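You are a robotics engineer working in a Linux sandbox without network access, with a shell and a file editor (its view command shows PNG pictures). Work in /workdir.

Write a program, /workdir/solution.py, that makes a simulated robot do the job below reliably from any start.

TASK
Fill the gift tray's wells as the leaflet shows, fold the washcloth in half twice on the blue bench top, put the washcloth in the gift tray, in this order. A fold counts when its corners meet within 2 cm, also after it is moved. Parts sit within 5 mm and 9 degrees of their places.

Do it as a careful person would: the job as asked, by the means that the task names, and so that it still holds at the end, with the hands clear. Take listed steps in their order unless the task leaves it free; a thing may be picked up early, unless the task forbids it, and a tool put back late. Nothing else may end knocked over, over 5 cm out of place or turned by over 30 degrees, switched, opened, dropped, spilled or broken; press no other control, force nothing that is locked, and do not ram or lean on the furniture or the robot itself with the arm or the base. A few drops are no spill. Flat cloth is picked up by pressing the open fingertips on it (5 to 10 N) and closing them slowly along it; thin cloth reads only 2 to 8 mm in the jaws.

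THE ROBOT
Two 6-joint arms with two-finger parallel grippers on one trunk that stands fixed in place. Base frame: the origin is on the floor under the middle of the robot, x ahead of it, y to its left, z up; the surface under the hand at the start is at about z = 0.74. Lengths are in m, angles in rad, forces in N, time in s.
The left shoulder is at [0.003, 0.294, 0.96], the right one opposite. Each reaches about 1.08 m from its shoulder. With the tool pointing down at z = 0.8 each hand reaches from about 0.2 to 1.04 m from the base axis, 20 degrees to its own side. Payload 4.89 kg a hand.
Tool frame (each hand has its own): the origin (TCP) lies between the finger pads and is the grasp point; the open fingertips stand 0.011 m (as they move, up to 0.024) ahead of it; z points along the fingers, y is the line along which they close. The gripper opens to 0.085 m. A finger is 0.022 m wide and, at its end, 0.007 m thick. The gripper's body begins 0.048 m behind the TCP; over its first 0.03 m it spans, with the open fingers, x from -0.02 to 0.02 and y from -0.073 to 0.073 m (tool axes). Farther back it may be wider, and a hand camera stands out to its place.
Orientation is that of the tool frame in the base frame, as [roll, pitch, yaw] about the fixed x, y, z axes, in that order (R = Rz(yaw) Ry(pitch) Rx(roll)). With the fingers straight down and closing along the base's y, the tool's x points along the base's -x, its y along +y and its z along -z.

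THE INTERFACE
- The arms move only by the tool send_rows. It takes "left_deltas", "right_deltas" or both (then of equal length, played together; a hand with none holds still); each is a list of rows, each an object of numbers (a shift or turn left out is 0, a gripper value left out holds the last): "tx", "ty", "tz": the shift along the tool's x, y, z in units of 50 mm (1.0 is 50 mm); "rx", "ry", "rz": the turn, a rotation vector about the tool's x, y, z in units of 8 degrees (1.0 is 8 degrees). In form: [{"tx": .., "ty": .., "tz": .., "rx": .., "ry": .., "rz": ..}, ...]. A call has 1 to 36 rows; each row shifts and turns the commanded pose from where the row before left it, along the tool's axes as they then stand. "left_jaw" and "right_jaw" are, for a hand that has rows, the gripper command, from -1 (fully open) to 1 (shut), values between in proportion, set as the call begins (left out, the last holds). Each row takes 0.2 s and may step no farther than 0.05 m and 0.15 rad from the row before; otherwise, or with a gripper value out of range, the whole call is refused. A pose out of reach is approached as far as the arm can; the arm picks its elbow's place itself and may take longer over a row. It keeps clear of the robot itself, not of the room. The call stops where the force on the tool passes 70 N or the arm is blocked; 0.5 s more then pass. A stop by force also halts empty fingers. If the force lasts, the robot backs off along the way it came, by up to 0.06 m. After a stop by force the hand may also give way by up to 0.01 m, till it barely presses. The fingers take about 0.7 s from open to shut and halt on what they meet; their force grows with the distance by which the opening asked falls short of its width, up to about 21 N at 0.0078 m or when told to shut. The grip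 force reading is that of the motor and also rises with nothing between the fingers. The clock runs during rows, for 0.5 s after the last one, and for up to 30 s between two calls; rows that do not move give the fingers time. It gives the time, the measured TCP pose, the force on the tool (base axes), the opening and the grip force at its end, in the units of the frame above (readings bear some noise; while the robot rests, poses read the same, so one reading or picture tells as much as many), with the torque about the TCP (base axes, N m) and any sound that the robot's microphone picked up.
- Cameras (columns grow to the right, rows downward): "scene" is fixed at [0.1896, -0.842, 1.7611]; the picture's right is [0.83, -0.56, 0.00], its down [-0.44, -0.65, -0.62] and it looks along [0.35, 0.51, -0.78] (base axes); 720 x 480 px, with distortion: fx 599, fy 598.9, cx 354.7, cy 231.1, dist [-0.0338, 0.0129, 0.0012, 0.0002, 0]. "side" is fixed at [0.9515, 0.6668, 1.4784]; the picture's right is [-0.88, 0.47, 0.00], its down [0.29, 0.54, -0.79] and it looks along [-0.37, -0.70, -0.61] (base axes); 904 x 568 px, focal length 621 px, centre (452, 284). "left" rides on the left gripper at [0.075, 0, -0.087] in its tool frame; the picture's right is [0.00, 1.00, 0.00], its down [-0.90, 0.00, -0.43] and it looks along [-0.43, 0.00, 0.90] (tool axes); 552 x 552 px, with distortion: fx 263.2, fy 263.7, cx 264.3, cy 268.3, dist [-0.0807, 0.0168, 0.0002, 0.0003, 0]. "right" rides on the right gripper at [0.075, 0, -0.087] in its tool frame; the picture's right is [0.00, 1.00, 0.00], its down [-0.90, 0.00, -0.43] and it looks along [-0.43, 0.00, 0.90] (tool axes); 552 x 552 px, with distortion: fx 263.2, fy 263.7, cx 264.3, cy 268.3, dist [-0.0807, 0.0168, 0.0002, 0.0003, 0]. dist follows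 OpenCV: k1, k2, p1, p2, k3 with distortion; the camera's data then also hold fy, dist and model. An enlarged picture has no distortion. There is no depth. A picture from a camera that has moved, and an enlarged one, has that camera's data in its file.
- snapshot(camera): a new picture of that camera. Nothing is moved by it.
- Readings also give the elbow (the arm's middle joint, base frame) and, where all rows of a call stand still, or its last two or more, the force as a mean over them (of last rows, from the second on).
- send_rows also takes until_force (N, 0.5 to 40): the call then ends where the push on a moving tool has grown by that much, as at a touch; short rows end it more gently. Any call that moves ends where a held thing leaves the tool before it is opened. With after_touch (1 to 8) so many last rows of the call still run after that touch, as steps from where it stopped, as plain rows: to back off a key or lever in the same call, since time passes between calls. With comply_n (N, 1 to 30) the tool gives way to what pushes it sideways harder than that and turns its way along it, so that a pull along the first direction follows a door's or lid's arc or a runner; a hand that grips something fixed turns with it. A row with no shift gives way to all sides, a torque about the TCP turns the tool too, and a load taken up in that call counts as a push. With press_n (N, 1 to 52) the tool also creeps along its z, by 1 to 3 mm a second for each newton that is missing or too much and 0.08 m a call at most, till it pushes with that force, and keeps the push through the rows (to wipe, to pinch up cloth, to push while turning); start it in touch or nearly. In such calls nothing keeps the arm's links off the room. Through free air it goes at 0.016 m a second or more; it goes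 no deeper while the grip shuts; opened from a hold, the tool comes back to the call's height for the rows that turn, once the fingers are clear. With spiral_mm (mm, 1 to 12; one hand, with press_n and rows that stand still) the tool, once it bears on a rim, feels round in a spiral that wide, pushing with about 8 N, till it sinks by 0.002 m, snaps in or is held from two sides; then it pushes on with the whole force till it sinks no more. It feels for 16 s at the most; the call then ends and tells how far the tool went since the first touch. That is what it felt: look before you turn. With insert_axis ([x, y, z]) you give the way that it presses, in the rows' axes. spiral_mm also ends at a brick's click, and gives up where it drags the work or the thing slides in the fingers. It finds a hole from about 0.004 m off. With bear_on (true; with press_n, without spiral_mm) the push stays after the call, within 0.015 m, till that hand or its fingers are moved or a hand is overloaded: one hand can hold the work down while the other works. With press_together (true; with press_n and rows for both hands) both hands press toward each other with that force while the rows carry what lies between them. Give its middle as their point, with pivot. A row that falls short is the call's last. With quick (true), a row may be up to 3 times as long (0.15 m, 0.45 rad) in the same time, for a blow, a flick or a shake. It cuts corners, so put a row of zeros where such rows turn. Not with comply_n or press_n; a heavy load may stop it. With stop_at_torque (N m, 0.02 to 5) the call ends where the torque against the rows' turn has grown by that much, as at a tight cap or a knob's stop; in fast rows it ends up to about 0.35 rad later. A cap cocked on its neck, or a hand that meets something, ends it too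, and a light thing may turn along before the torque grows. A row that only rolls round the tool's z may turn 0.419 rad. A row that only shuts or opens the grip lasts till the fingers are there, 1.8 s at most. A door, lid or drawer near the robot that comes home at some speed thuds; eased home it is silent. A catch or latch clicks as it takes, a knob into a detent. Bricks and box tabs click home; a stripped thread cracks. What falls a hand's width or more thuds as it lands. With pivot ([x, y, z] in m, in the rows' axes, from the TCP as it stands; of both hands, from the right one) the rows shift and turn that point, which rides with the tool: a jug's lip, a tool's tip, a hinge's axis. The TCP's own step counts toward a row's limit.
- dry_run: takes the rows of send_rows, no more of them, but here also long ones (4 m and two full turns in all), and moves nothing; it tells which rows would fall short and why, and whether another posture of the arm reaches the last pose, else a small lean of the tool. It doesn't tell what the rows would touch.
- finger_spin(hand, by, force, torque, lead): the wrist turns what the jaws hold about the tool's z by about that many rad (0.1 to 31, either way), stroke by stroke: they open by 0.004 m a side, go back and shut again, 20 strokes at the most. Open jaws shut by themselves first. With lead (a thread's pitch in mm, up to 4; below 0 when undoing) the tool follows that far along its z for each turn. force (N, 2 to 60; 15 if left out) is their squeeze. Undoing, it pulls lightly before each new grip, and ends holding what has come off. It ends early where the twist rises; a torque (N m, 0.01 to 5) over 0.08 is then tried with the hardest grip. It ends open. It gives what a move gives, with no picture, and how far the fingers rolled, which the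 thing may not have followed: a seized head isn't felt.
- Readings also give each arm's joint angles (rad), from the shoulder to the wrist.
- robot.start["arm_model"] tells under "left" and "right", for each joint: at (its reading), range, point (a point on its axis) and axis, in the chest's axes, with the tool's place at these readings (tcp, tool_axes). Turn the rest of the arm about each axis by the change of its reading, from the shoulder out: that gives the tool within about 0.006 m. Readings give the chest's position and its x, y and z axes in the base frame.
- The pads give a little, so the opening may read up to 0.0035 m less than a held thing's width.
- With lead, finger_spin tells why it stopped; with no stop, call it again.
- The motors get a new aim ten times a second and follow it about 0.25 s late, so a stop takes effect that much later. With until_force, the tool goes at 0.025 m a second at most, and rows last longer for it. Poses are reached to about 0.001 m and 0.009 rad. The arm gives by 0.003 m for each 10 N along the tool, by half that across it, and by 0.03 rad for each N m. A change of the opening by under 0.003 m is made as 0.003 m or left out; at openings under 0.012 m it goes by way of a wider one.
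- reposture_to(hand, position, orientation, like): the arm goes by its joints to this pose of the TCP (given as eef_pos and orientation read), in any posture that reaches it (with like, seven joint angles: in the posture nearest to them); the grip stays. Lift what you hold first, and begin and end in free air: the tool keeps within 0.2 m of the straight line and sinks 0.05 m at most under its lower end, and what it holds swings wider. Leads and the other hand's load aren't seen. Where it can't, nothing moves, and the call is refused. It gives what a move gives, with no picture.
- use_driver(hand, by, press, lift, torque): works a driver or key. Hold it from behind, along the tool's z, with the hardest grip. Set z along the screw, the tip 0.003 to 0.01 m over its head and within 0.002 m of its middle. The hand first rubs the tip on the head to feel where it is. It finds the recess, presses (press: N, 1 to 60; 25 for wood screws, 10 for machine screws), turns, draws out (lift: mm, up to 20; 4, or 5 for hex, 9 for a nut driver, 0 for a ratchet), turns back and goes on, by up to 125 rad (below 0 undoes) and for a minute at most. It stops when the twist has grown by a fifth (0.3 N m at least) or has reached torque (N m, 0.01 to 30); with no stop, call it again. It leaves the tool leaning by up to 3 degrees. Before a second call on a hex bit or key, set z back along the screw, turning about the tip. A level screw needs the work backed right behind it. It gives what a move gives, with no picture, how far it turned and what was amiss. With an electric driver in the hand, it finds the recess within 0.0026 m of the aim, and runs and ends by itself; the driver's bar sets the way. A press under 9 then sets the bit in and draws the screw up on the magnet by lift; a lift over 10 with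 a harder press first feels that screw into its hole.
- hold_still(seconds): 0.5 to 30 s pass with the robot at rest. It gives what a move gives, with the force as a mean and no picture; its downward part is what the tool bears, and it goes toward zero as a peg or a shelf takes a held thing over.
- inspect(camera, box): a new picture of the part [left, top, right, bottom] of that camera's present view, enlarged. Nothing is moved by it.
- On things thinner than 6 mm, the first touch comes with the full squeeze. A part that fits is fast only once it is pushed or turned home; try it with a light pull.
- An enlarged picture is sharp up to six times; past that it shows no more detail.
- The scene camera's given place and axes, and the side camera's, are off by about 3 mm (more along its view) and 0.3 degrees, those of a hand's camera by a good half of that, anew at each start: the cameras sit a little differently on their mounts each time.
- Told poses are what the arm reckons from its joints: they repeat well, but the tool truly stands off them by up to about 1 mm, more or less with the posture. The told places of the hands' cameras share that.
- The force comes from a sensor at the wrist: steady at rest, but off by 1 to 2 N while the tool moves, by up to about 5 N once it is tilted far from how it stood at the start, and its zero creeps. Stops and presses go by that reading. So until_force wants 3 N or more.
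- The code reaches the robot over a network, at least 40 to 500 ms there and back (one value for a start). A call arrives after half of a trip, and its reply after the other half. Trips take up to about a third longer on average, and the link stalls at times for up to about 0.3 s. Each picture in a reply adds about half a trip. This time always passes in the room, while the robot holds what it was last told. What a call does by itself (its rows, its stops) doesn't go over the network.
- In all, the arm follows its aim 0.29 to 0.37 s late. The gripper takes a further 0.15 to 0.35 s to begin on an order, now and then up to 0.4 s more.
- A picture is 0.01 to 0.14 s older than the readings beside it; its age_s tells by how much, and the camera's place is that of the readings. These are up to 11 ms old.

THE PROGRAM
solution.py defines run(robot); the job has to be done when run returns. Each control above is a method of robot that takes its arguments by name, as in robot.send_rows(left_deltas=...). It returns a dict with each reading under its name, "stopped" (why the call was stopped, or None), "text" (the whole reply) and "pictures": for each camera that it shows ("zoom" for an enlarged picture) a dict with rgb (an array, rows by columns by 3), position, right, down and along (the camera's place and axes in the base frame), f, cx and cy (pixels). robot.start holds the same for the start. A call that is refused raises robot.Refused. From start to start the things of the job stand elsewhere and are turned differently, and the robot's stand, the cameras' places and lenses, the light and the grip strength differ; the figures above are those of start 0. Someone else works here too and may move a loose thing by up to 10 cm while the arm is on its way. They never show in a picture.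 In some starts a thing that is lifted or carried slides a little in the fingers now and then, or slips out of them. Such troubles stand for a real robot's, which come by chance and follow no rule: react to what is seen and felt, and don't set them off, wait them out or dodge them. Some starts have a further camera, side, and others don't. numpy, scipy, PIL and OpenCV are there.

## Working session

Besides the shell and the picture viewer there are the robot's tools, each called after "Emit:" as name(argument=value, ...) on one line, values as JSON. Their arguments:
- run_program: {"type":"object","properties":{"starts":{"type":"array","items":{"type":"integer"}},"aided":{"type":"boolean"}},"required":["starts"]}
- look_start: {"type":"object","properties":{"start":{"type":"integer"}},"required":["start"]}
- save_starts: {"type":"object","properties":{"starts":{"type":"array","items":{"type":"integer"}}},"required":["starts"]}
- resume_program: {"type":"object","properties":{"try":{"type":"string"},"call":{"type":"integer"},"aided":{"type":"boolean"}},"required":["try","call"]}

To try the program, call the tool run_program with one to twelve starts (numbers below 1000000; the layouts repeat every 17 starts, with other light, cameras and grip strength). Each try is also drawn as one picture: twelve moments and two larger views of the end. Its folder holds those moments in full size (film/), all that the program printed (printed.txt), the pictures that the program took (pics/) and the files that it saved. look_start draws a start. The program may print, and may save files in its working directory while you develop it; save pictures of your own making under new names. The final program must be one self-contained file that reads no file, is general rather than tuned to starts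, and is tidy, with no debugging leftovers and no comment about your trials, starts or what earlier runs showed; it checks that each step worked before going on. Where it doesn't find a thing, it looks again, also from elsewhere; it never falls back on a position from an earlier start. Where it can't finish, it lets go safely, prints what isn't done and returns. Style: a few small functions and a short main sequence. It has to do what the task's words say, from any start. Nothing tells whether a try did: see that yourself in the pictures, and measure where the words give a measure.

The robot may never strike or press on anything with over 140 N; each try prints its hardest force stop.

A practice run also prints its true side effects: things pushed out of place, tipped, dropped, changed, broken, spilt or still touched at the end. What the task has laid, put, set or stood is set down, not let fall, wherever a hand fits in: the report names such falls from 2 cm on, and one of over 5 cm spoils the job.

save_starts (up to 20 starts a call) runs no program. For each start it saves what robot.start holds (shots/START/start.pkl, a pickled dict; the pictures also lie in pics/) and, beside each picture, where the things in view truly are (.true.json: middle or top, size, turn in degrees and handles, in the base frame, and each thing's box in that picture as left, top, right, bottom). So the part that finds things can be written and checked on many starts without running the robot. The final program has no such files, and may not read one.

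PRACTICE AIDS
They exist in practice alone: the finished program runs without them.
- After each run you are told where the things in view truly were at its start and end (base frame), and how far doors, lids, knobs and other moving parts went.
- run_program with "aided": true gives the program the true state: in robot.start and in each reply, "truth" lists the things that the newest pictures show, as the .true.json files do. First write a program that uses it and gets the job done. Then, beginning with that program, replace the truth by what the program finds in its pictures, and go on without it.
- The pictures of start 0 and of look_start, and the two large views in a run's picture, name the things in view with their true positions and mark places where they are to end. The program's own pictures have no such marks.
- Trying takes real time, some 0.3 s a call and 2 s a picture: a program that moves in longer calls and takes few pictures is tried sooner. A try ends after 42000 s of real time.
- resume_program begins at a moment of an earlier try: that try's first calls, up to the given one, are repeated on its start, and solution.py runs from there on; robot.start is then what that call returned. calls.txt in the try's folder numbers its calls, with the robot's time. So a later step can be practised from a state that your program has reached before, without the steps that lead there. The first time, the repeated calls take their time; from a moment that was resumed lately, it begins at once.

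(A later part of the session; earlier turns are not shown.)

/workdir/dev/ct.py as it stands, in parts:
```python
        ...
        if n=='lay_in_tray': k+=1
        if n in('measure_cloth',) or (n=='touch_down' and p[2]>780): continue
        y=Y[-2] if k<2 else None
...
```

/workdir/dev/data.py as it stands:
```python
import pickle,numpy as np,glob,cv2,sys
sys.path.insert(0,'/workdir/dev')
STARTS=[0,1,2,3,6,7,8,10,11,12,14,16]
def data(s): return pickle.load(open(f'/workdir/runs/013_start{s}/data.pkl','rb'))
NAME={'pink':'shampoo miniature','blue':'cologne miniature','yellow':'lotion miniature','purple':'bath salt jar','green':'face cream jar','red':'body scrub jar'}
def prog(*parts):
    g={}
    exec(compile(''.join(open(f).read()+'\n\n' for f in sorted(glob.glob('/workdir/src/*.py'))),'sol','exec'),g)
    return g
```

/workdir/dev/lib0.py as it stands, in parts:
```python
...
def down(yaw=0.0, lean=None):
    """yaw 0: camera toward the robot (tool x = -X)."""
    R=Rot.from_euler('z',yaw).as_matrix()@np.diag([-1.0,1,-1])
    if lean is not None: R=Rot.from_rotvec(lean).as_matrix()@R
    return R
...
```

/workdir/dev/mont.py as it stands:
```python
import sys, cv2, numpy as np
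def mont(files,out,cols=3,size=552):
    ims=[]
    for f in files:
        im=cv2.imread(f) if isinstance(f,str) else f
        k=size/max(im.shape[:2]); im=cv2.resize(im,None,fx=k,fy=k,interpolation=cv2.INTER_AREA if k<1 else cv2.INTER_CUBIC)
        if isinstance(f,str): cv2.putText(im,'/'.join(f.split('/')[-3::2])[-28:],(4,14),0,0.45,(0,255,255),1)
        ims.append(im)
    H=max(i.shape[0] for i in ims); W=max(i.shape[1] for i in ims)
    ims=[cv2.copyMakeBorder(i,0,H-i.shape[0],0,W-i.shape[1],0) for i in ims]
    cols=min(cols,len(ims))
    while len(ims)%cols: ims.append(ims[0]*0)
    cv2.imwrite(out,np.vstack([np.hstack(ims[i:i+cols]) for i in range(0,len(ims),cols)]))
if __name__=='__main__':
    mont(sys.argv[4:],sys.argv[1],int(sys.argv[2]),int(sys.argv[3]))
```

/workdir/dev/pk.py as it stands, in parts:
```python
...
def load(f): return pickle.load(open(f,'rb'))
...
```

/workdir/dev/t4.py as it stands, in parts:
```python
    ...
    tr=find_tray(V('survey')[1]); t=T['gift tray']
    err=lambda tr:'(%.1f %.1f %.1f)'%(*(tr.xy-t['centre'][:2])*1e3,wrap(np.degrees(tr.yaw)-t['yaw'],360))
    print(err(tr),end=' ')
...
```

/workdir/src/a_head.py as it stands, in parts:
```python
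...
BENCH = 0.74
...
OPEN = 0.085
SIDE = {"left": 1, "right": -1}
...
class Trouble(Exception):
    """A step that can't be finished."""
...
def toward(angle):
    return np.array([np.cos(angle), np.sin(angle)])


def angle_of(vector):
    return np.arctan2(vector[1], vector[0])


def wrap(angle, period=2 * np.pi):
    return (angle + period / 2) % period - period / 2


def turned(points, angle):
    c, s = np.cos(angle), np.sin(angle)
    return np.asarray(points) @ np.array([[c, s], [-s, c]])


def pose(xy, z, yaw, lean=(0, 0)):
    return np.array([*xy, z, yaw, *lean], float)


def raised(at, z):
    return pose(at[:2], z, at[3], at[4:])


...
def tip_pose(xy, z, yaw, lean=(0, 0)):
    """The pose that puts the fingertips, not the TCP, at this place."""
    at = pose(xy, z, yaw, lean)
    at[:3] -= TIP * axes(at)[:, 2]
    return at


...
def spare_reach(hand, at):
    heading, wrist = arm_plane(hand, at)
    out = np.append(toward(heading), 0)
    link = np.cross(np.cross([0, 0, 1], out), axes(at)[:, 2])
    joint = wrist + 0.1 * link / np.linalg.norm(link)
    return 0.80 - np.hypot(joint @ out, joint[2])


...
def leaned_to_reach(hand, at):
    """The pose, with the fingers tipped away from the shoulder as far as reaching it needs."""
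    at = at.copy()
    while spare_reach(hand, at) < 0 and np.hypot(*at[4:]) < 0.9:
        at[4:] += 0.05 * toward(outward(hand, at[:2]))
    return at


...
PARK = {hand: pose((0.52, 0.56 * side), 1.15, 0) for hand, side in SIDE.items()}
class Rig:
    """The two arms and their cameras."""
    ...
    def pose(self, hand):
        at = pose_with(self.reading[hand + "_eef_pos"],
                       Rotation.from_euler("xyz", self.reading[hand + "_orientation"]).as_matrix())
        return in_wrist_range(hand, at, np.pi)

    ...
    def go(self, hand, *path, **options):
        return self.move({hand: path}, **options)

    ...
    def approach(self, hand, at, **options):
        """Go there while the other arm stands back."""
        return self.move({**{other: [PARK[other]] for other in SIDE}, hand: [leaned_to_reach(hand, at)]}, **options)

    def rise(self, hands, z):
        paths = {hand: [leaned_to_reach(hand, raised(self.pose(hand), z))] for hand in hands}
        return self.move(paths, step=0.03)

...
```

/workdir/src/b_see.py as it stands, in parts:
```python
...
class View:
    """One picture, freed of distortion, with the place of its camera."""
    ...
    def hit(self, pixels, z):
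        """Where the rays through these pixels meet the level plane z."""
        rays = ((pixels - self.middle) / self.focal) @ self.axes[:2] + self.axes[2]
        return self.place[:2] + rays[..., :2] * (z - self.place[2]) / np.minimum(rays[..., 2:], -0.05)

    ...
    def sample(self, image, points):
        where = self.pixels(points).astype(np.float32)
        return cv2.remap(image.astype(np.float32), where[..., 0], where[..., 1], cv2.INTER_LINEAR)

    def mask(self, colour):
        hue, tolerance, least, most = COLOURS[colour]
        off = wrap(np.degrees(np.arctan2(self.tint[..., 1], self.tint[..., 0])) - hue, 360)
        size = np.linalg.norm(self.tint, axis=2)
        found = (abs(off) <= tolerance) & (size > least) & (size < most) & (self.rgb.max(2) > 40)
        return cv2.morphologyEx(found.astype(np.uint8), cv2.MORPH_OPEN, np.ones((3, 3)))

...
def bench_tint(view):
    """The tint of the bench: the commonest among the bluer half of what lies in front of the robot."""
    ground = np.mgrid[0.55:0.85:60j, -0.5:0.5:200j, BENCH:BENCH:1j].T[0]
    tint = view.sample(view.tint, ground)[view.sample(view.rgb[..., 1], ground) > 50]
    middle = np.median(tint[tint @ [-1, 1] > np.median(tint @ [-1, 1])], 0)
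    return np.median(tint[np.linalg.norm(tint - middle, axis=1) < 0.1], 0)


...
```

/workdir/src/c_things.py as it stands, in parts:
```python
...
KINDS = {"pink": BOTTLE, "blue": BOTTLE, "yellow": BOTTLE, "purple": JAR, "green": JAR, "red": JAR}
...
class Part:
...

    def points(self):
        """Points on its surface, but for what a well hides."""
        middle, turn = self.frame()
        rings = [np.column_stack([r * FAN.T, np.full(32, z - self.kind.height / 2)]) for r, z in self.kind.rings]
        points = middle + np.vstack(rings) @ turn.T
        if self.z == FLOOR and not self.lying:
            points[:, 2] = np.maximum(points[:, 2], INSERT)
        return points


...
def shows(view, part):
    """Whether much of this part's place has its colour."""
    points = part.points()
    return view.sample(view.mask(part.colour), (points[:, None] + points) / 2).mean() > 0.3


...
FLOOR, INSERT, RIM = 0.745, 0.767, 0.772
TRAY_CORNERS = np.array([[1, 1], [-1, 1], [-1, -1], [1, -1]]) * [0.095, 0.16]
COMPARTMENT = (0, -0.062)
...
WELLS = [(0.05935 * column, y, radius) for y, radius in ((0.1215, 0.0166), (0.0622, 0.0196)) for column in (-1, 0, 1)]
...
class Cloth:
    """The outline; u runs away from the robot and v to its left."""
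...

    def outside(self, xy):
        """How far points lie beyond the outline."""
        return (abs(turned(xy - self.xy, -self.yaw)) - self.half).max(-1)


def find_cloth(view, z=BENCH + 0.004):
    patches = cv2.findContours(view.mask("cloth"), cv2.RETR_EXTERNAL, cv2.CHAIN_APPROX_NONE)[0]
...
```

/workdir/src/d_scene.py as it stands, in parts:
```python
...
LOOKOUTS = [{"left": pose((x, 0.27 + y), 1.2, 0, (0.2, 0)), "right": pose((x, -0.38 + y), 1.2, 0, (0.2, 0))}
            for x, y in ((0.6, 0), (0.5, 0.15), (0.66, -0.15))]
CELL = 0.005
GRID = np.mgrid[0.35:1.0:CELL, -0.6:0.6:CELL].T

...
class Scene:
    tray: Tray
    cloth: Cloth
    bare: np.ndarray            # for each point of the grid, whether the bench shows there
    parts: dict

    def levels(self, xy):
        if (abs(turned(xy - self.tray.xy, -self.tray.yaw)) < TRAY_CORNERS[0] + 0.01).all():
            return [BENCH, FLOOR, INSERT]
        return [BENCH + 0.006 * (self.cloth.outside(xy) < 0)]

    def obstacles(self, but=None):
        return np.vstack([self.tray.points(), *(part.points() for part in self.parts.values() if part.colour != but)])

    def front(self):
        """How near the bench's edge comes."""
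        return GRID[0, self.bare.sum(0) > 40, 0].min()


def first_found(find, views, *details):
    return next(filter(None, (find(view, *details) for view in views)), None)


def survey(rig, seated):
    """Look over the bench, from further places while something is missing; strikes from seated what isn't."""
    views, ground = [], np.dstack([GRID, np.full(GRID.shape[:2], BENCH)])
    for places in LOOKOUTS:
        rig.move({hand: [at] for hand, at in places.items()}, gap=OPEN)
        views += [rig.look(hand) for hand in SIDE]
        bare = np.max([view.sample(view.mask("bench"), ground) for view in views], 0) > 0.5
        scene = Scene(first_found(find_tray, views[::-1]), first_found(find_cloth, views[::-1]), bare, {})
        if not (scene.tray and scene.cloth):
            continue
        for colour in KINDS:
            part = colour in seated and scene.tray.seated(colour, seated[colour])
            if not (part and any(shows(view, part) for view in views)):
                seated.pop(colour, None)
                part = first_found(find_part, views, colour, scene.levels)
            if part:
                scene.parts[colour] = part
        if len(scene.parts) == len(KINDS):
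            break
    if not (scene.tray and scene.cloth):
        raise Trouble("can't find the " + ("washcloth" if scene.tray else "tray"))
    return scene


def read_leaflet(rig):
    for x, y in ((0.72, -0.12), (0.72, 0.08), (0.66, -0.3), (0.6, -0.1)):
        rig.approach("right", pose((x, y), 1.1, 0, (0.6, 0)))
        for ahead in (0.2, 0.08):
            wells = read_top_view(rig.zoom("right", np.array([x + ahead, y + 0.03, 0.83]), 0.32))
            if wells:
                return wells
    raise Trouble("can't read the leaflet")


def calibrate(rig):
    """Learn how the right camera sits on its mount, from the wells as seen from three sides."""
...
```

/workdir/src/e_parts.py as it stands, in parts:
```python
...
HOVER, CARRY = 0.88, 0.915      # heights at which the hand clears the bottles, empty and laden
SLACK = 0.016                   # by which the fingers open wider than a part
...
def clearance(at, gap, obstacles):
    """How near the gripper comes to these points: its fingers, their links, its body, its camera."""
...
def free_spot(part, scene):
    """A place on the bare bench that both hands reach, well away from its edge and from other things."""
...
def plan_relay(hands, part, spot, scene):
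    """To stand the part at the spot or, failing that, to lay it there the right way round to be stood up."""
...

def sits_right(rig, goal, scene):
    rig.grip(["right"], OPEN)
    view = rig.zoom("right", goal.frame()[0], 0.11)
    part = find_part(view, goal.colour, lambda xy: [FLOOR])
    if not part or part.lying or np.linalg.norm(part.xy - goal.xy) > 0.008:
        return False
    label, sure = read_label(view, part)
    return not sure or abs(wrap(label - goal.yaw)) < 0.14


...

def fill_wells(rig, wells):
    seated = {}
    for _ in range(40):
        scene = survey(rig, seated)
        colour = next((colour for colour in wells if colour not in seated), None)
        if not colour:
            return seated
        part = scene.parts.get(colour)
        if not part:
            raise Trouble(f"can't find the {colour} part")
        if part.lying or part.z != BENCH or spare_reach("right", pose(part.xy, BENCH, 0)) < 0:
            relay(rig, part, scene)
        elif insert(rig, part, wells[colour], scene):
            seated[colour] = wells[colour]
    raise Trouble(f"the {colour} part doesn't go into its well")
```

```bash
cd /workdir && cat > dev/t13.py <<'E'
from data import *
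import json
g=prog()
for s in range(17):
    T={}
    for c in ('scene','side','left','right'):
        try:
            for t in json.load(open(f'/workdir/shots/{s}/pics/000_{c}.true.json'))['things']: T[t['name']+('_top' if 'top' in t else '')]=t
        except FileNotFoundError: pass
    C=np.array(T['washcloth']['own_corners']); l=T.get('leaflet'); b=T['blue bench top_top']
    if s==10: print(l,b,[k for k in T])
    print(s,'cloth x %.3f..%.3f y %.3f..%.3f'%(C[:,0].min(),C[:,0].max(),C[:,1].min(),C[:,1].max()),'yaw %.0f'%np.degrees(g['angle_of'](C[2]-C[1])),'bench',b['top'][:2],l and (l['centre'],l['yaw'],round(l['centre'][0]-C[:,0].max(),3)))
E
cd dev; python3 t13.py; cd ..; python3 dev/mont.py dev/m.png 2 800 runs/020_start554/film/04*.png runs/020_start554/film/03*.png runs/020_start469/film/03*.png runs/020_start469/film/10*.png
```

```text
0 cloth x 0.495..0.793 y -0.278..0.018 yaw 4 bench [0.73, -0.15] ([0.938, -0.033, 0.873], -92.0, np.float64(0.145))
1 cloth x 0.546..0.876 y -0.284..0.045 yaw 12 bench [0.83, -0.15] None
2 cloth x 0.606..0.943 y -0.212..0.124 yaw 14 bench [0.83, -0.05] None
3 cloth x 0.593..0.901 y -0.153..0.154 yaw 7 bench [0.88, 0.0] None
4 cloth x 0.554..0.843 y -0.116..0.171 yaw -2 bench [0.83, 0.05] None
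5 cloth x 0.584..0.880 y -0.071..0.224 yaw 4 bench [0.83, 0.05] None
6 cloth x 0.646..0.976 y -0.234..0.095 yaw 12 bench [0.93, -0.1] None
7 cloth x 0.669..0.984 y -0.073..0.242 yaw 8 bench [0.93, 0.0] None
8 cloth x 0.534..0.888 y -0.271..0.082 yaw 19 bench [0.83, -0.1] None
9 cloth x 0.546..0.876 y -0.183..0.145 yaw 12 bench [0.83, -0.05] None
{'name': 'leaflet', 'centre': [0.883, 0.017, 0.873], 'size': [0.42, 0.193, 0.265], 'yaw': -89.0, 'tilt': 0, 'foot_top_z': [0.74, 1.005], 'box': [265, 323, 524, 524]} {'name': 'blue bench top', 'top': [0.73, 0.0, 0.74], 'size': [1.38, 0.68], 'yaw': 90.0} ['gift tray', 'shampoo miniature', 'cologne miniature', 'lotion miniature', 'bath salt jar', 'face cream jar', 'body scrub jar', 'washcloth', 'blue bench top_top', 'gift tray_top', 'leaflet']
10 cloth x 0.433..0.766 y -0.172..0.160 yaw 13 bench [0.73, 0.0] ([0.883, 0.017, 0.873], -89.0, np.float64(0.117))
11 cloth x 0.559..0.869 y -0.096..0.213 yaw 7 bench [0.88, 0.05] None
12 cloth x 0.539..0.871 y -0.186..0.146 yaw 12 bench [0.78, -0.1] None
13 cloth x 0.496..0.826 y -0.283..0.045 yaw 12 bench [0.78, -0.15] None
14 cloth x 0.549..0.878 y -0.176..0.152 yaw 12 bench [0.88, -0.05] None
15 cloth x 0.596..0.926 y -0.184..0.145 yaw 12 bench [0.88, -0.05] None
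16 cloth x 0.621..0.950 y -0.127..0.201 yaw 12 bench [0.88, 0.05] None
```

View /workdir/dev/m.png

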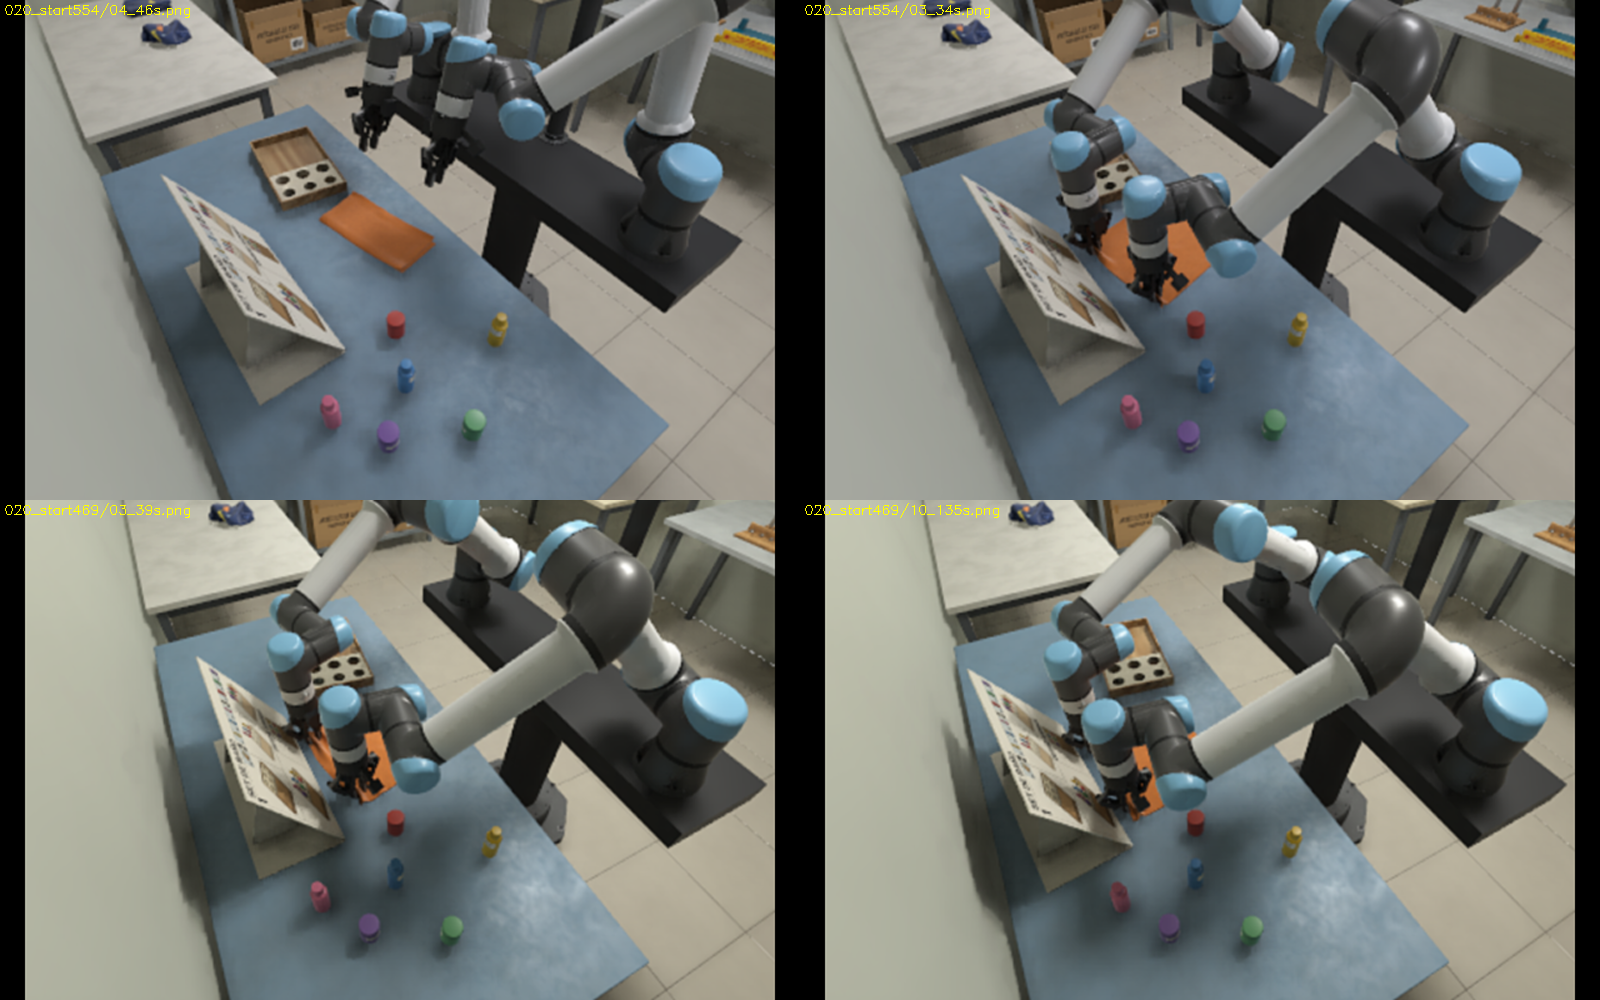

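```bash
cd /workdir && cat > dev/t14.py <<'E'
from data import *
from mont import mont
g=prog(); ims=[]
d=data(0); print(type(d), list(d.keys()) if isinstance(d,dict) else len(d))
E
cd dev; python3 t14.py; sed -n 1,25p t6.py
```

```text
<class 'list'> 15
from data import *
import time
g=prog(); globals().update(g)
class R:
    def __init__(s,D): s.D=D
    def move(s,*a,**k): pass
    def look(s,h):
        p=s.D[h=='right'][2]; return View(p,np.zeros(6),bench_tint(p['rgb']))
for s in STARTS:
    D=data(s); t0=time.time(); sc=survey(R(D),{}); t1=time.time()
    T=D[-1][3]; out=[]
    for c,P in sc.parts.items():
        sp=free_spot(P,sc); h,at,goal=plan_relay(SIDE,P,sp,sc)
        out.append('%s %s t%.2f%s (%.2f %.2f)'%(c[:2],h[0],np.hypot(*at[4:]),'L'*goal.lying,*sp))
    print(s,'%.3f %.3f'%(sc.front(),T['blue bench top_top']['top'][0]-.34),*out,'%.1f %.1f'%(t1-t0,time.time()-t1))
```

```bash
cd /workdir && cat > dev/t14.py <<'E'
from data import *
from mont import mont
g=prog(); globals().update(g); ims=[]
class R:
    def __init__(s,D): s.D=D
    def move(s,*a,**k): pass
    def look(s,h):
        p=s.D[h=='right'][2]; return View(p,np.zeros(6),bench_tint(View(p,np.zeros(6))))
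for s in STARTS:
    D=data(s); r=R(D); sc=survey(r,{}); V=[r.look(h) for h in SIDE]
    G=np.mgrid[0.35:1.15:CELL, -0.7:0.7:CELL].T; ground=np.dstack([G,np.full(G.shape[:2],BENCH)])
    bare=np.max([v.sample(v.mask('bench'),ground) for v in V],0)>.5
    pale=np.min([v.sample(v.mask('tray'),ground) for v in V],0)>.5
    im=np.zeros((*bare.shape,3),np.uint8); im[bare]=(160,120,80); im[pale]=(230,230,230)
    for p in sc.parts.values(): im[np.linalg.norm(G-p.xy,axis=2)<.018]=(0,0,255)
    im=im.transpose(1,0,2)[::-1,::-1].copy(); cv2.putText(im,str(s),(4,150),0,.5,(0,255,255),1); ims.append(im)
mont(ims,'m.png',3,560)
E
cd dev; python3 t14.py
```

```text
(no output)
```

View /workdir/dev/m.png

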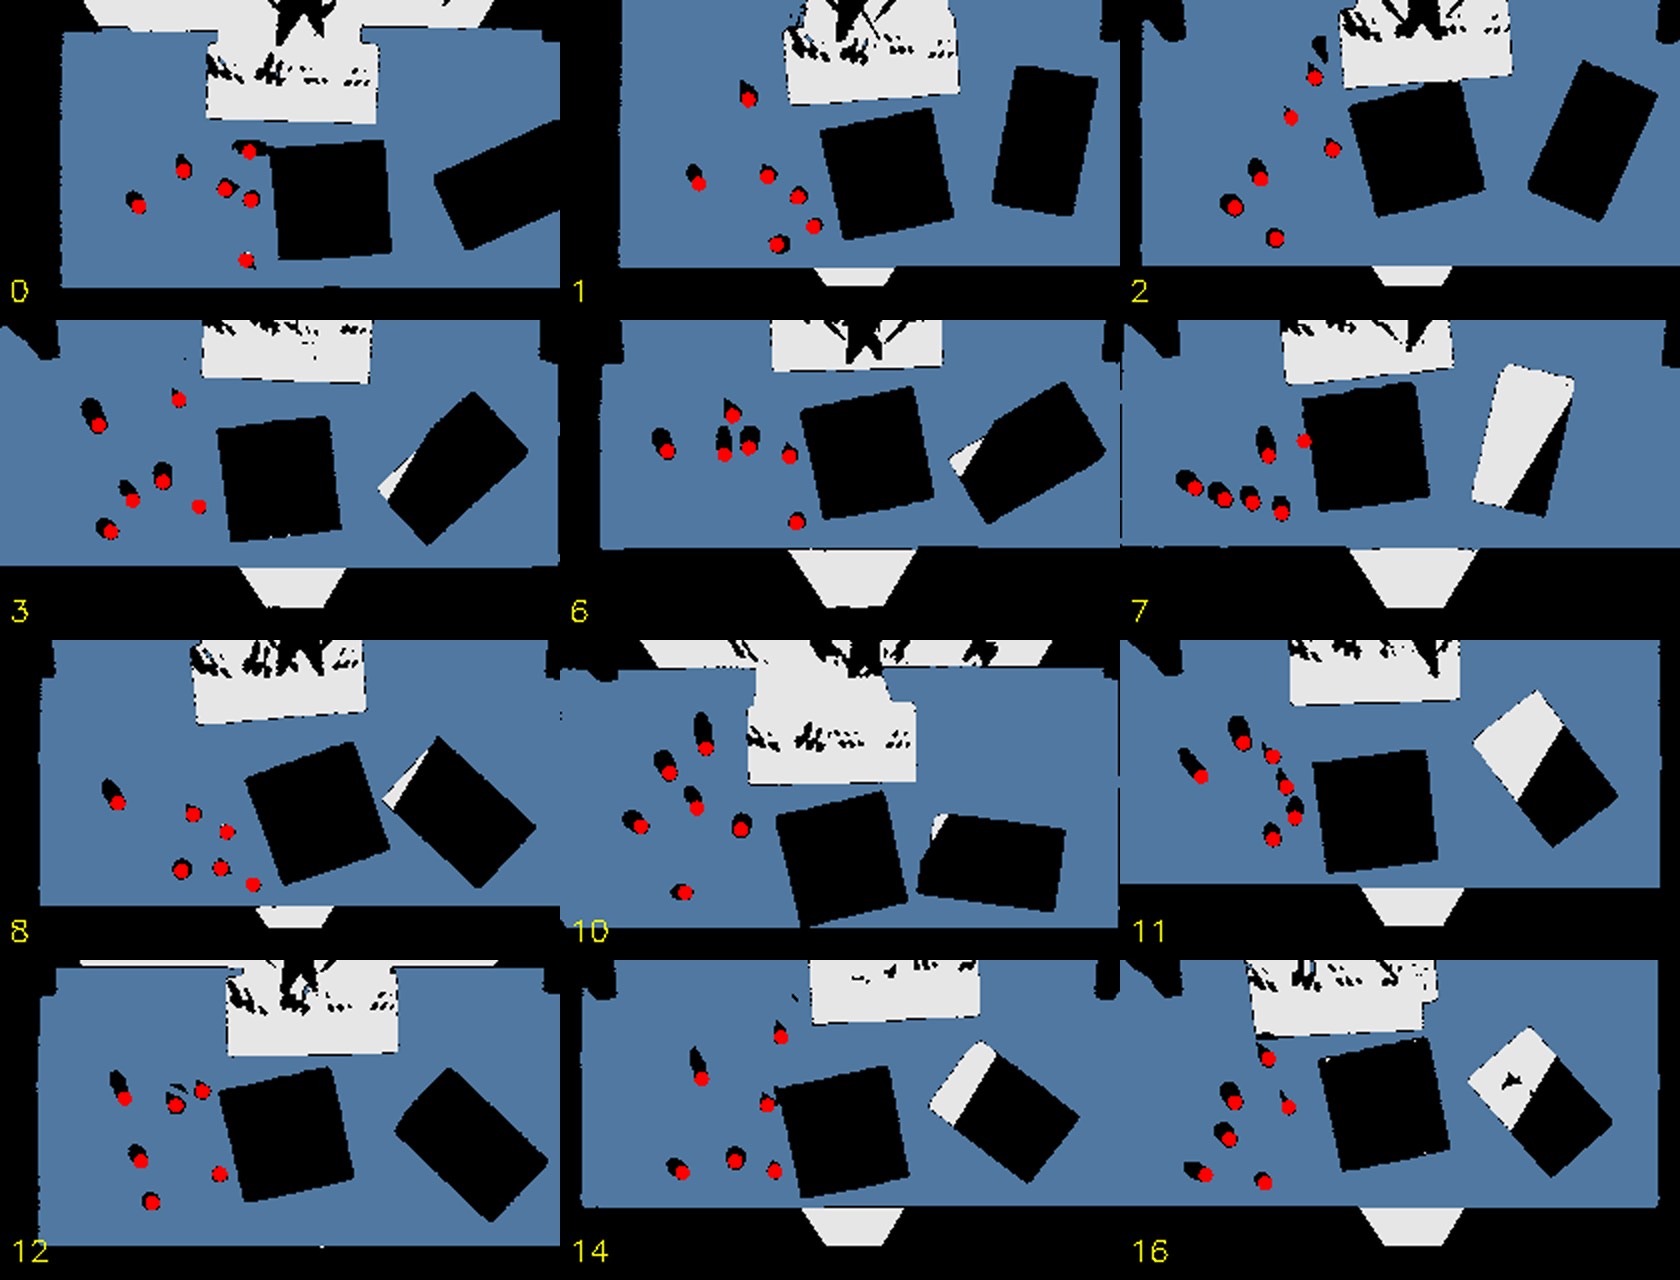

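```bash
cd /workdir && cp -r src dev/src_020 && cat > src/f_cloth.py <<'E'
# ---------------------------------------------------------------- handling cloth

# Half the depth and width of the outline: flat, folded once, folded twice.
FLAT, ONCE, TWICE = (0.137, 0.136), (0.067, 0.14), (0.068, 0.07)


def measure_cloth(rig, near):
    """The cloth's outline as seen from right above, looked for at this place first."""
    for _ in range(4):
        rig.approach("right", pose(near + [0.02, 0], 1.08, 0))
        cloth = find_cloth(rig.look("right"))
        if cloth and np.linalg.norm(cloth.xy - near) < 0.03:
            return cloth
        near = (cloth or survey(rig, {}).cloth).xy
    raise Trouble("can't make out the washcloth")


def measures(cloth, half):
    return abs(cloth.half - half).max() < 0.008


def lies_as_measured(view, cloth):
    """Whether the picture shows the cloth within its outline, and the bench beyond it."""
    def beyond(colour, z):
        return cloth.outside(view.hit(np.argwhere(view.mask(colour))[::7, ::-1], z))

    cloth_beyond = np.min([beyond("cloth", BENCH + z) for z in (0, 0.015, 0.03)], 0)
    wrong = (abs(cloth_beyond - 0.025) < 0.02).sum() + (beyond("bench", BENCH) < -0.008).sum()
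    return wrong < 0.03 * len(cloth_beyond)


def touch_down(rig, cloth, places, gap, force):
    """Press the open fingertips on the cloth, unless it has been moved meanwhile."""
    above = {hand: leaned_to_reach(hand, raised(at, CARRY)) for hand, at in places.items()}
    rig.move({hand: [at] for hand, at in {**PARK, **above}.items()}, gap=gap)
    rig.move({hand: [raised(at, 0.83), at] for hand, at in places.items()}, step=0.03)
    if not lies_as_measured(rig.look("right"), cloth):
        rig.rise(places, CARRY)
        return False
    rig.grip(places, gap, still=5, press_n=force)
    return True


def let_go(rig, hands, gap):
    """Open step by step while pressing, which spreads a pinch out again."""
    for opening in np.linspace(gap, 0.03, int(gap / 0.02))[::-1]:
        rig.grip(hands, opening, still=2, press_n=7)
    rig.rise(hands, CARRY)


def pinch(rig, cloth, places, gap, force, least):
    """Gather the cloth between the fingers; tells whether each hand holds at least this much."""
    if not touch_down(rig, cloth, places, gap, force):
        return False
    for opening in np.linspace(gap, 0, int(gap / 0.018) + 2)[1:]:
        rig.grip(places, opening, still=2, press_n=force)
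    if all(rig.gap(hand) > least for hand in places):
        return True
    let_go(rig, places, min(gap + 0.015, OPEN))
    return False


# ---------------------------------------------------------------- folding

def swing_over(rig, ends, height, gap):
    """Carry a pinched edge over in an arc, with the fingers turning toward the crease, and lay it down."""
    def arc(*stages):
        return {hand: [tip_pose(at[:2] + share * (ends[hand] - at[:2]), BENCH + z, at[3],
                                lean * toward(angle_of(at[:2] - ends[hand]))) for share, z, lean in stages]
                for hand, at in starts.items()}

    starts = {hand: rig.pose(hand) for hand in ends}
    rig.move(arc((0.05, 0.033, 0), (0.25, 0.82 * height, 0.1), (0.52, height, 0.3), (0.79, 0.73 * height, 0.5)), 0.02)
    rig.move(arc((1, 0.026, 0.6)), 0.015)
    rig.grip(ends, gap)
    rig.move(arc((1.27, 0.055, 0.6), (1.27, 0.15, 0.3)), 0.03)


def grips_across(cloth, u, v):
    """A pose for each hand, on its own side, with the fingers closing along u and the camera outside."""
    return {hand: pose(cloth.at(u, side * v), 0.772, cloth.yaw - side * np.pi / 2) for hand, side in SIDE.items()}


def far_edge_grips(cloth):
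    """The outer fingers stand just beyond the edge, so that they push it into the pinch."""
    return grips_across(cloth, cloth.half[0] - 0.013, cloth.half[1] - 0.03)


def room_to_fold(cloth, obstacles, front):
    """The least that is to spare at this place: of reach, of bench, and round the hands in both folds."""
    grips, left = far_edge_grips(cloth), toward(cloth.yaw + np.pi / 2)
    swung = tip_pose(cloth.at(-0.075, -0.15), BENCH + 0.04, cloth.yaw, 0.6 * left)
    return min(*(spare_reach(hand, at) for hand, at in grips.items()),
               *(cloth.at(-0.14, v)[0] - front + 0.01 for v in (-0.14, 0.14)),
               *(clearance(at, 0.05, obstacles) - 0.015 for at in (*grips.values(), swung)))


def slide(rig, cloth, scene):
    """Slide the flat cloth, squared, to the nearest place with room to fold it."""
    obstacles, front = scene.obstacles(), scene.front()
    goal = max((Cloth(xy, 0, cloth.half) for xy in np.mgrid[0.55:0.8:0.01, -0.1:0.2:0.01].reshape(2, -1).T),
               key=lambda goal: min(room_to_fold(goal, obstacles, front), 0.015)
               - 0.01 * np.linalg.norm(goal.xy - cloth.xy))
    if touch_down(rig, cloth, grips_across(cloth, -0.07, 0.1), 0.03, 5):
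        ends = grips_across(goal, -0.07, 0.1)
        rig.move({hand: [raised(at, rig.pose(hand)[2])] for hand, at in ends.items()}, 0.006, press_n=5)
        rig.rise(SIDE, CARRY)
    return goal.xy


def fold_toward_robot(rig, cloth):
    """The upper half lands a little to the right, as it will be the inner one in the second fold."""
    depth, width = cloth.half
    if pinch(rig, cloth, far_edge_grips(cloth), 0.037, 7, 0.002):
        ends = {hand: cloth.at(0.042 - depth, side * (width - 0.03) - 0.007) for hand, side in SIDE.items()}
        swing_over(rig, ends, 0.088, 0.03)
    return cloth.at(-0.06, 0)


def fold_to_the_right(rig, cloth):
    depth, width = cloth.half
    if pinch(rig, cloth, {"right": pose(cloth.at(0.05 - depth, width - 0.028), 0.776, cloth.yaw)}, 0.05, 10, 0.005):
        swing_over(rig, {"right": cloth.at(0.047 - depth, 0.056 - width)}, 0.066, 0.05)
    return cloth.at(0, -0.06)


def fold_twice(rig, scene):
    """Take the step that the outline calls for, till it is that of the twice folded cloth."""
    near = scene.cloth.xy
    for _ in range(10):
        cloth = measure_cloth(rig, near)
        if measures(cloth, TWICE):
            return cloth
        if measures(cloth, ONCE):
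            near = fold_to_the_right(rig, cloth)
        elif not measures(cloth, FLAT):
            raise Trouble("the washcloth lies crooked")
        elif room_to_fold(cloth, scene.obstacles(), scene.front()) > 0:
            near = fold_toward_robot(rig, cloth)
        else:
            near = slide(rig, cloth, scene)
    raise Trouble("the washcloth doesn't fold")


# ---------------------------------------------------------------- putting it in the tray

def carry_to_tray(rig, cloth, tray):
    """Pinch all four layers by their corners, let the rest hang, and lay it down from its crease on."""
    gap, hanging, left = 0.07, 0.057, toward(cloth.yaw + np.pi / 2)
    grip = (0.035, 0.056) - cloth.half
    if not pinch(rig, cloth, {"right": tip_pose(cloth.at(*grip), 0.76, cloth.yaw, 0.1 * left)}, gap, 10, 0.015):
        return cloth.xy
    rig.go("right", *(pose(cloth.at(*grip) + share * hanging * left, 0.78 + z, cloth.yaw)
                      for share, z in ((0.2, 0.6 * hanging), (0.6, hanging), (0.7, 0.21))), step=0.025)

    def laying(yaw):
        end, back = tray.at(COMPARTMENT) + turned(grip + (0, 0.004), yaw), toward(yaw + np.pi / 2)
        return [tip_pose(end + share * hanging * back, FLOOR + z, yaw, -lean * back) for share, z, lean in (
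            (1.1, 0.22, 0.25), (1.1, hanging + 0.02, 0.25), (0.6, 0.55 * hanging + 0.02, 0.5),
            (0.2, 0.053, 0.5), (0, 0.048, 0.5), (0, 0.03, 0.4), (0, 0.02, 0))]

    path = max((laying(tray.yaw + turn) for turn in (-np.pi / 2, np.pi / 2)),
               key=lambda path: min(min(spare_reach("right", at), 0.01) - 0.003 * abs(wrap(at[3])) for at in path))
    rig.go("right", leaned_to_reach("right", path[0]), step=0.035)
    rig.go("right", *path[1:5], step=0.015)
    rig.go("right", *path[5:], step=0.008)
    rig.grip(["right"], None, still=4, press_n=7)
    let_go(rig, ["right"], OPEN)
    return tray.at(COMPARTMENT)


def put_in_tray(rig, cloth, seated):
    for _ in range(4):
        tray = survey(rig, seated).tray
        cloth = measure_cloth(rig, carry_to_tray(rig, cloth, tray))
        if not measures(cloth, TWICE):
            raise Trouble("the washcloth's folds have shifted")
        if np.linalg.norm(cloth.xy - tray.at(COMPARTMENT)) < 0.035:
            return
        if tray.outside(cloth.xy) < 0.05:
            raise Trouble("the washcloth lies over the tray's rim")
    raise Trouble("can't pinch all layers of the washcloth")
E
cat > src/z_main.py <<'E'
# ---------------------------------------------------------------- the job

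def stand_back(rig):
    """Set down whatever is still held, and take the hands away."""
    for hand in SIDE:
        if rig.reading[hand + "_grasp_force"] > 10 and rig.gap(hand) > 0.002:
            rig.go(hand, raised(rig.pose(hand), BENCH), step=0.005, until_force=4)
            rig.grip([hand], min(rig.gap(hand) + SLACK, OPEN))
    rig.rise(SIDE, 1.1)
    rig.move({hand: [at] for hand, at in PARK.items()})


def run(robot):
    rig, seated = Rig(robot), {}
    to_do = ["fill the wells", "fold the washcloth twice", "put it in the tray"]
    try:
        calibrate(rig)
        scene = fill_wells(rig, read_leaflet(rig), seated)
        to_do.pop(0)
        cloth = fold_twice(rig, scene)
        to_do.pop(0)
        put_in_tray(rig, cloth, seated)
    except (Trouble, robot.Refused) as trouble:
        print(f"Stopped: {trouble}. Not done: {', '.join(to_do)}.")
    stand_back(rig)
E
python3 - <<'E'
s=open('src/e_parts.py').read()
s=s.replace('''def fill_wells(rig, wells):
    seated = {}
''','''def fill_wells(rig, wells, seated):
    """Seat one part after the other, with a new look round each time; gives the scene at the end."""
''').replace('            return seated\n','            return scene\n').replace('def sits_right(rig, goal, scene)','def sits_right(rig, goal)').replace('sits_right(rig, goal, scene)','sits_right(rig, goal)')
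open('src/e_parts.py','w').write(s)
s=open('src/c_things.py').read()
s=s.replace('''    def points(self):
        edge = np''','''    def outside(self, xy):
        """How far points lie beyond the outline."""
        return (abs(turned(xy - self.xy, -self.yaw)) - TRAY_CORNERS[0]).max(-1)

    def points(self):
        edge = np''')
open('src/c_things.py','w').write(s)
s=open('src/d_scene.py').read()
s=s.replace('np.mgrid[0.35:1.0:CELL','np.mgrid[0.35:1.1:CELL')
s=s.replace('''    parts: dict
''','''    leaflet: np.ndarray         # points on it
    parts: dict
''').replace('if (abs(turned(xy - self.tray.xy, -self.tray.yaw)) < TRAY_CORNERS[0] + 0.01).all():','if self.tray.outside(xy) < 0.01:')
s=s.replace('''        return np.vstack([self.tray.points(), *(part.points() for part in self.parts.values() if part.colour != but)])''','''        parts = [part.points() for part in self.parts.values() if part.colour != but]
        return np.vstack([self.tray.points(), self.leaflet, *parts])''')
a=s.index('def survey'); b=s.index('def read_leaflet')
s=s[:a]+'''def on_grid(views, colour):
    """For each view, at which points of the grid this colour shows."""
    ground = np.dstack([GRID, np.full(GRID.shape[:2], BENCH)])
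    return np.array([view.sample(view.mask(colour), ground) > 0.5 for view in views])


def leaflet_points(views, tray):
    """The leaflet is the pale patch at the back that both hands see; it leans away from its foot."""
    pale = on_grid(views, "tray").all(0) & (GRID[..., 0] > 0.7) & (tray.outside(GRID) > 0.03)
    pale = cv2.morphologyEx(pale.astype(np.uint8), cv2.MORPH_OPEN, np.ones((9, 9)))
    heights = BENCH + 1.4 * CELL * pale.cumsum(1)
    return np.dstack([GRID, heights])[::3, ::2][pale[::3, ::2] > 0]


def survey(rig, seated):
    """Look over the bench, from further places while something is missing; strikes from seated what isn't."""
    views = []
    for places in LOOKOUTS:
        rig.move({hand: [at] for hand, at in places.items()}, gap=OPEN)
        views += [rig.look(hand) for hand in SIDE]
        tray, cloth = (first_found(find, views[::-1]) for find in (find_tray, find_cloth))
        if not (tray and cloth):
            continue
        scene = Scene(tray, cloth, on_grid(views, "bench").any(0), leaflet_points(views[:2], tray), {})
        for colour in KINDS:
            part = colour in seated and tray.seated(colour, seated[colour])
            if not (part and any(shows(view, part) for view in views)):
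                seated.pop(colour, None)
                part = first_found(find_part, views, colour, scene.levels)
            if part:
                scene.parts[colour] = part
        if len(scene.parts) == len(KINDS):
            break
    if not (tray and cloth):
        raise Trouble("can't find the " + ("washcloth" if tray else "tray"))
    return scene


'''+s[b:]
open('src/d_scene.py','w').write(s)
E
cat > dev/t15.py <<'E'
from data import *
import time
g=prog(); globals().update(g)
class R:
    def __init__(s,D): s.D=D
    def move(s,*a,**k): pass
    def look(s,h):
        p=s.D[h=='right'][2]; return View(p,np.zeros(6),bench_tint(View(p,np.zeros(6))))
g['touch_down']=lambda *a:False
for s in STARTS:
    D=data(s); t0=time.time(); sc=survey(R(D),{}); t1=time.time(); out=[]
    for c,P in sc.parts.items():
        sp=free_spot(P,sc); h,at,goal=plan_relay(SIDE,P,sp,sc)
        out.append('%s%.2f%s'%(h[0],np.hypot(*at[4:]),'L'*goal.lying))
    t2=time.time()
    sc.parts={c:sc.tray.seated(c,w) for c,w in zip(KINDS,WELLS)}; cl=replace(sc.cloth,half=np.array(FLAT)); ob=sc.obstacles()
    xy=slide(None,cl,sc)
    print(s,len(sc.leaflet),'foot %.3f y %.2f..%.2f'%(sc.leaflet[:,0].min(),sc.leaflet[:,1].min(),sc.leaflet[:,1].max()),'room %.3f'%room_to_fold(cl,ob,sc.front()),np.round(cl.xy,2),'->',np.round(xy,2),'%.3f'%room_to_fold(Cloth(xy,0,cl.half),ob,sc.front()),*out,'%.1f %.1f %.1f'%(t1-t0,t2-t1,time.time()-t2))
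E
cd dev; python3 t15.py
```

```text
0 660 foot 0.840 y -0.49..0.38 room 0.011 [ 0.64 -0.13] -> [ 0.64 -0.1 ] 0.024 l0.00 l0.75 r0.00 r0.00 l0.00 r0.00 0.3 4.6 0.4
1 415 foot 0.890 y -0.28..0.12 room 0.003 [ 0.71 -0.12] -> [ 0.7 -0.1] 0.017 l0.00 l0.00 r0.00 r0.00 r0.00 l0.00 0.3 4.2 0.4
2 349 foot 0.940 y -0.27..0.14 room -0.015 [ 0.77 -0.05] -> [ 0.74 -0.05] 0.017 l0.15 l0.00 l0.00 r0.00 l0.00 l0.00 0.3 4.4 0.3
3 291 foot 1.000 y -0.22..0.18 room -0.011 [ 0.74 -0.  ] -> [0.74 0.  ] 0.017 l0.00 l0.00 r0.00 l0.00 l0.00 l0.00 0.3 4.3 0.4
6 177 foot 1.030 y -0.25..0.17 room -0.025 [ 0.81 -0.07] -> [ 0.75 -0.05] 0.016 l0.00 l0.00 l0.00 l0.00 l0.00 r0.00 0.4 4.5 0.4
7 265 foot 0.990 y -0.12..0.29 room -0.081 [0.82 0.08] -> [0.73 0.08] 0.020 l0.00 l0.00 l0.00 l0.00 l0.00 l0.00 0.4 4.2 0.4
8 331 foot 0.940 y -0.21..0.21 room -0.015 [ 0.71 -0.1 ] -> [ 0.71 -0.08] 0.017 l0.00 r0.00 r0.00 r0.00 l0.00 r0.00 0.3 5.1 0.4
10 697 foot 0.790 y -0.18..0.45 room -0.015 [ 0.6  -0.01] -> [0.59 0.07] 0.016 l0.00 l0.00 l0.00 l0.00 l0.00 r0.00 0.4 4.8 0.4
11 312 foot 0.990 y -0.15..0.27 room 0.033 [0.71 0.05] -> [0.71 0.05] 0.050 l0.00 l0.00 l0.00 l0.00 l0.00 l0.00 0.3 4.5 0.4
12 447 foot 0.910 y -0.28..0.12 room 0.015 [ 0.7  -0.02] -> [ 0.7  -0.02] 0.034 l0.00 l0.00 l0.00 r0.00 l0.00 l0.00 0.4 5.7 0.4
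14 293 foot 1.000 y -0.34..0.06 room 0.021 [ 0.71 -0.01] -> [ 0.71 -0.01] 0.050 l0.00 l0.00 l0.15 l0.00 r0.00 l0.00 0.4 4.8 0.4
16 350 foot 0.960 y -0.06..0.36 room -0.036 [0.78 0.04] -> [0.76 0.03] 0.015 l0.00 l0.00 l0.00 l0.00 l0.00 l0.00 0.4 4.5 0.4
```

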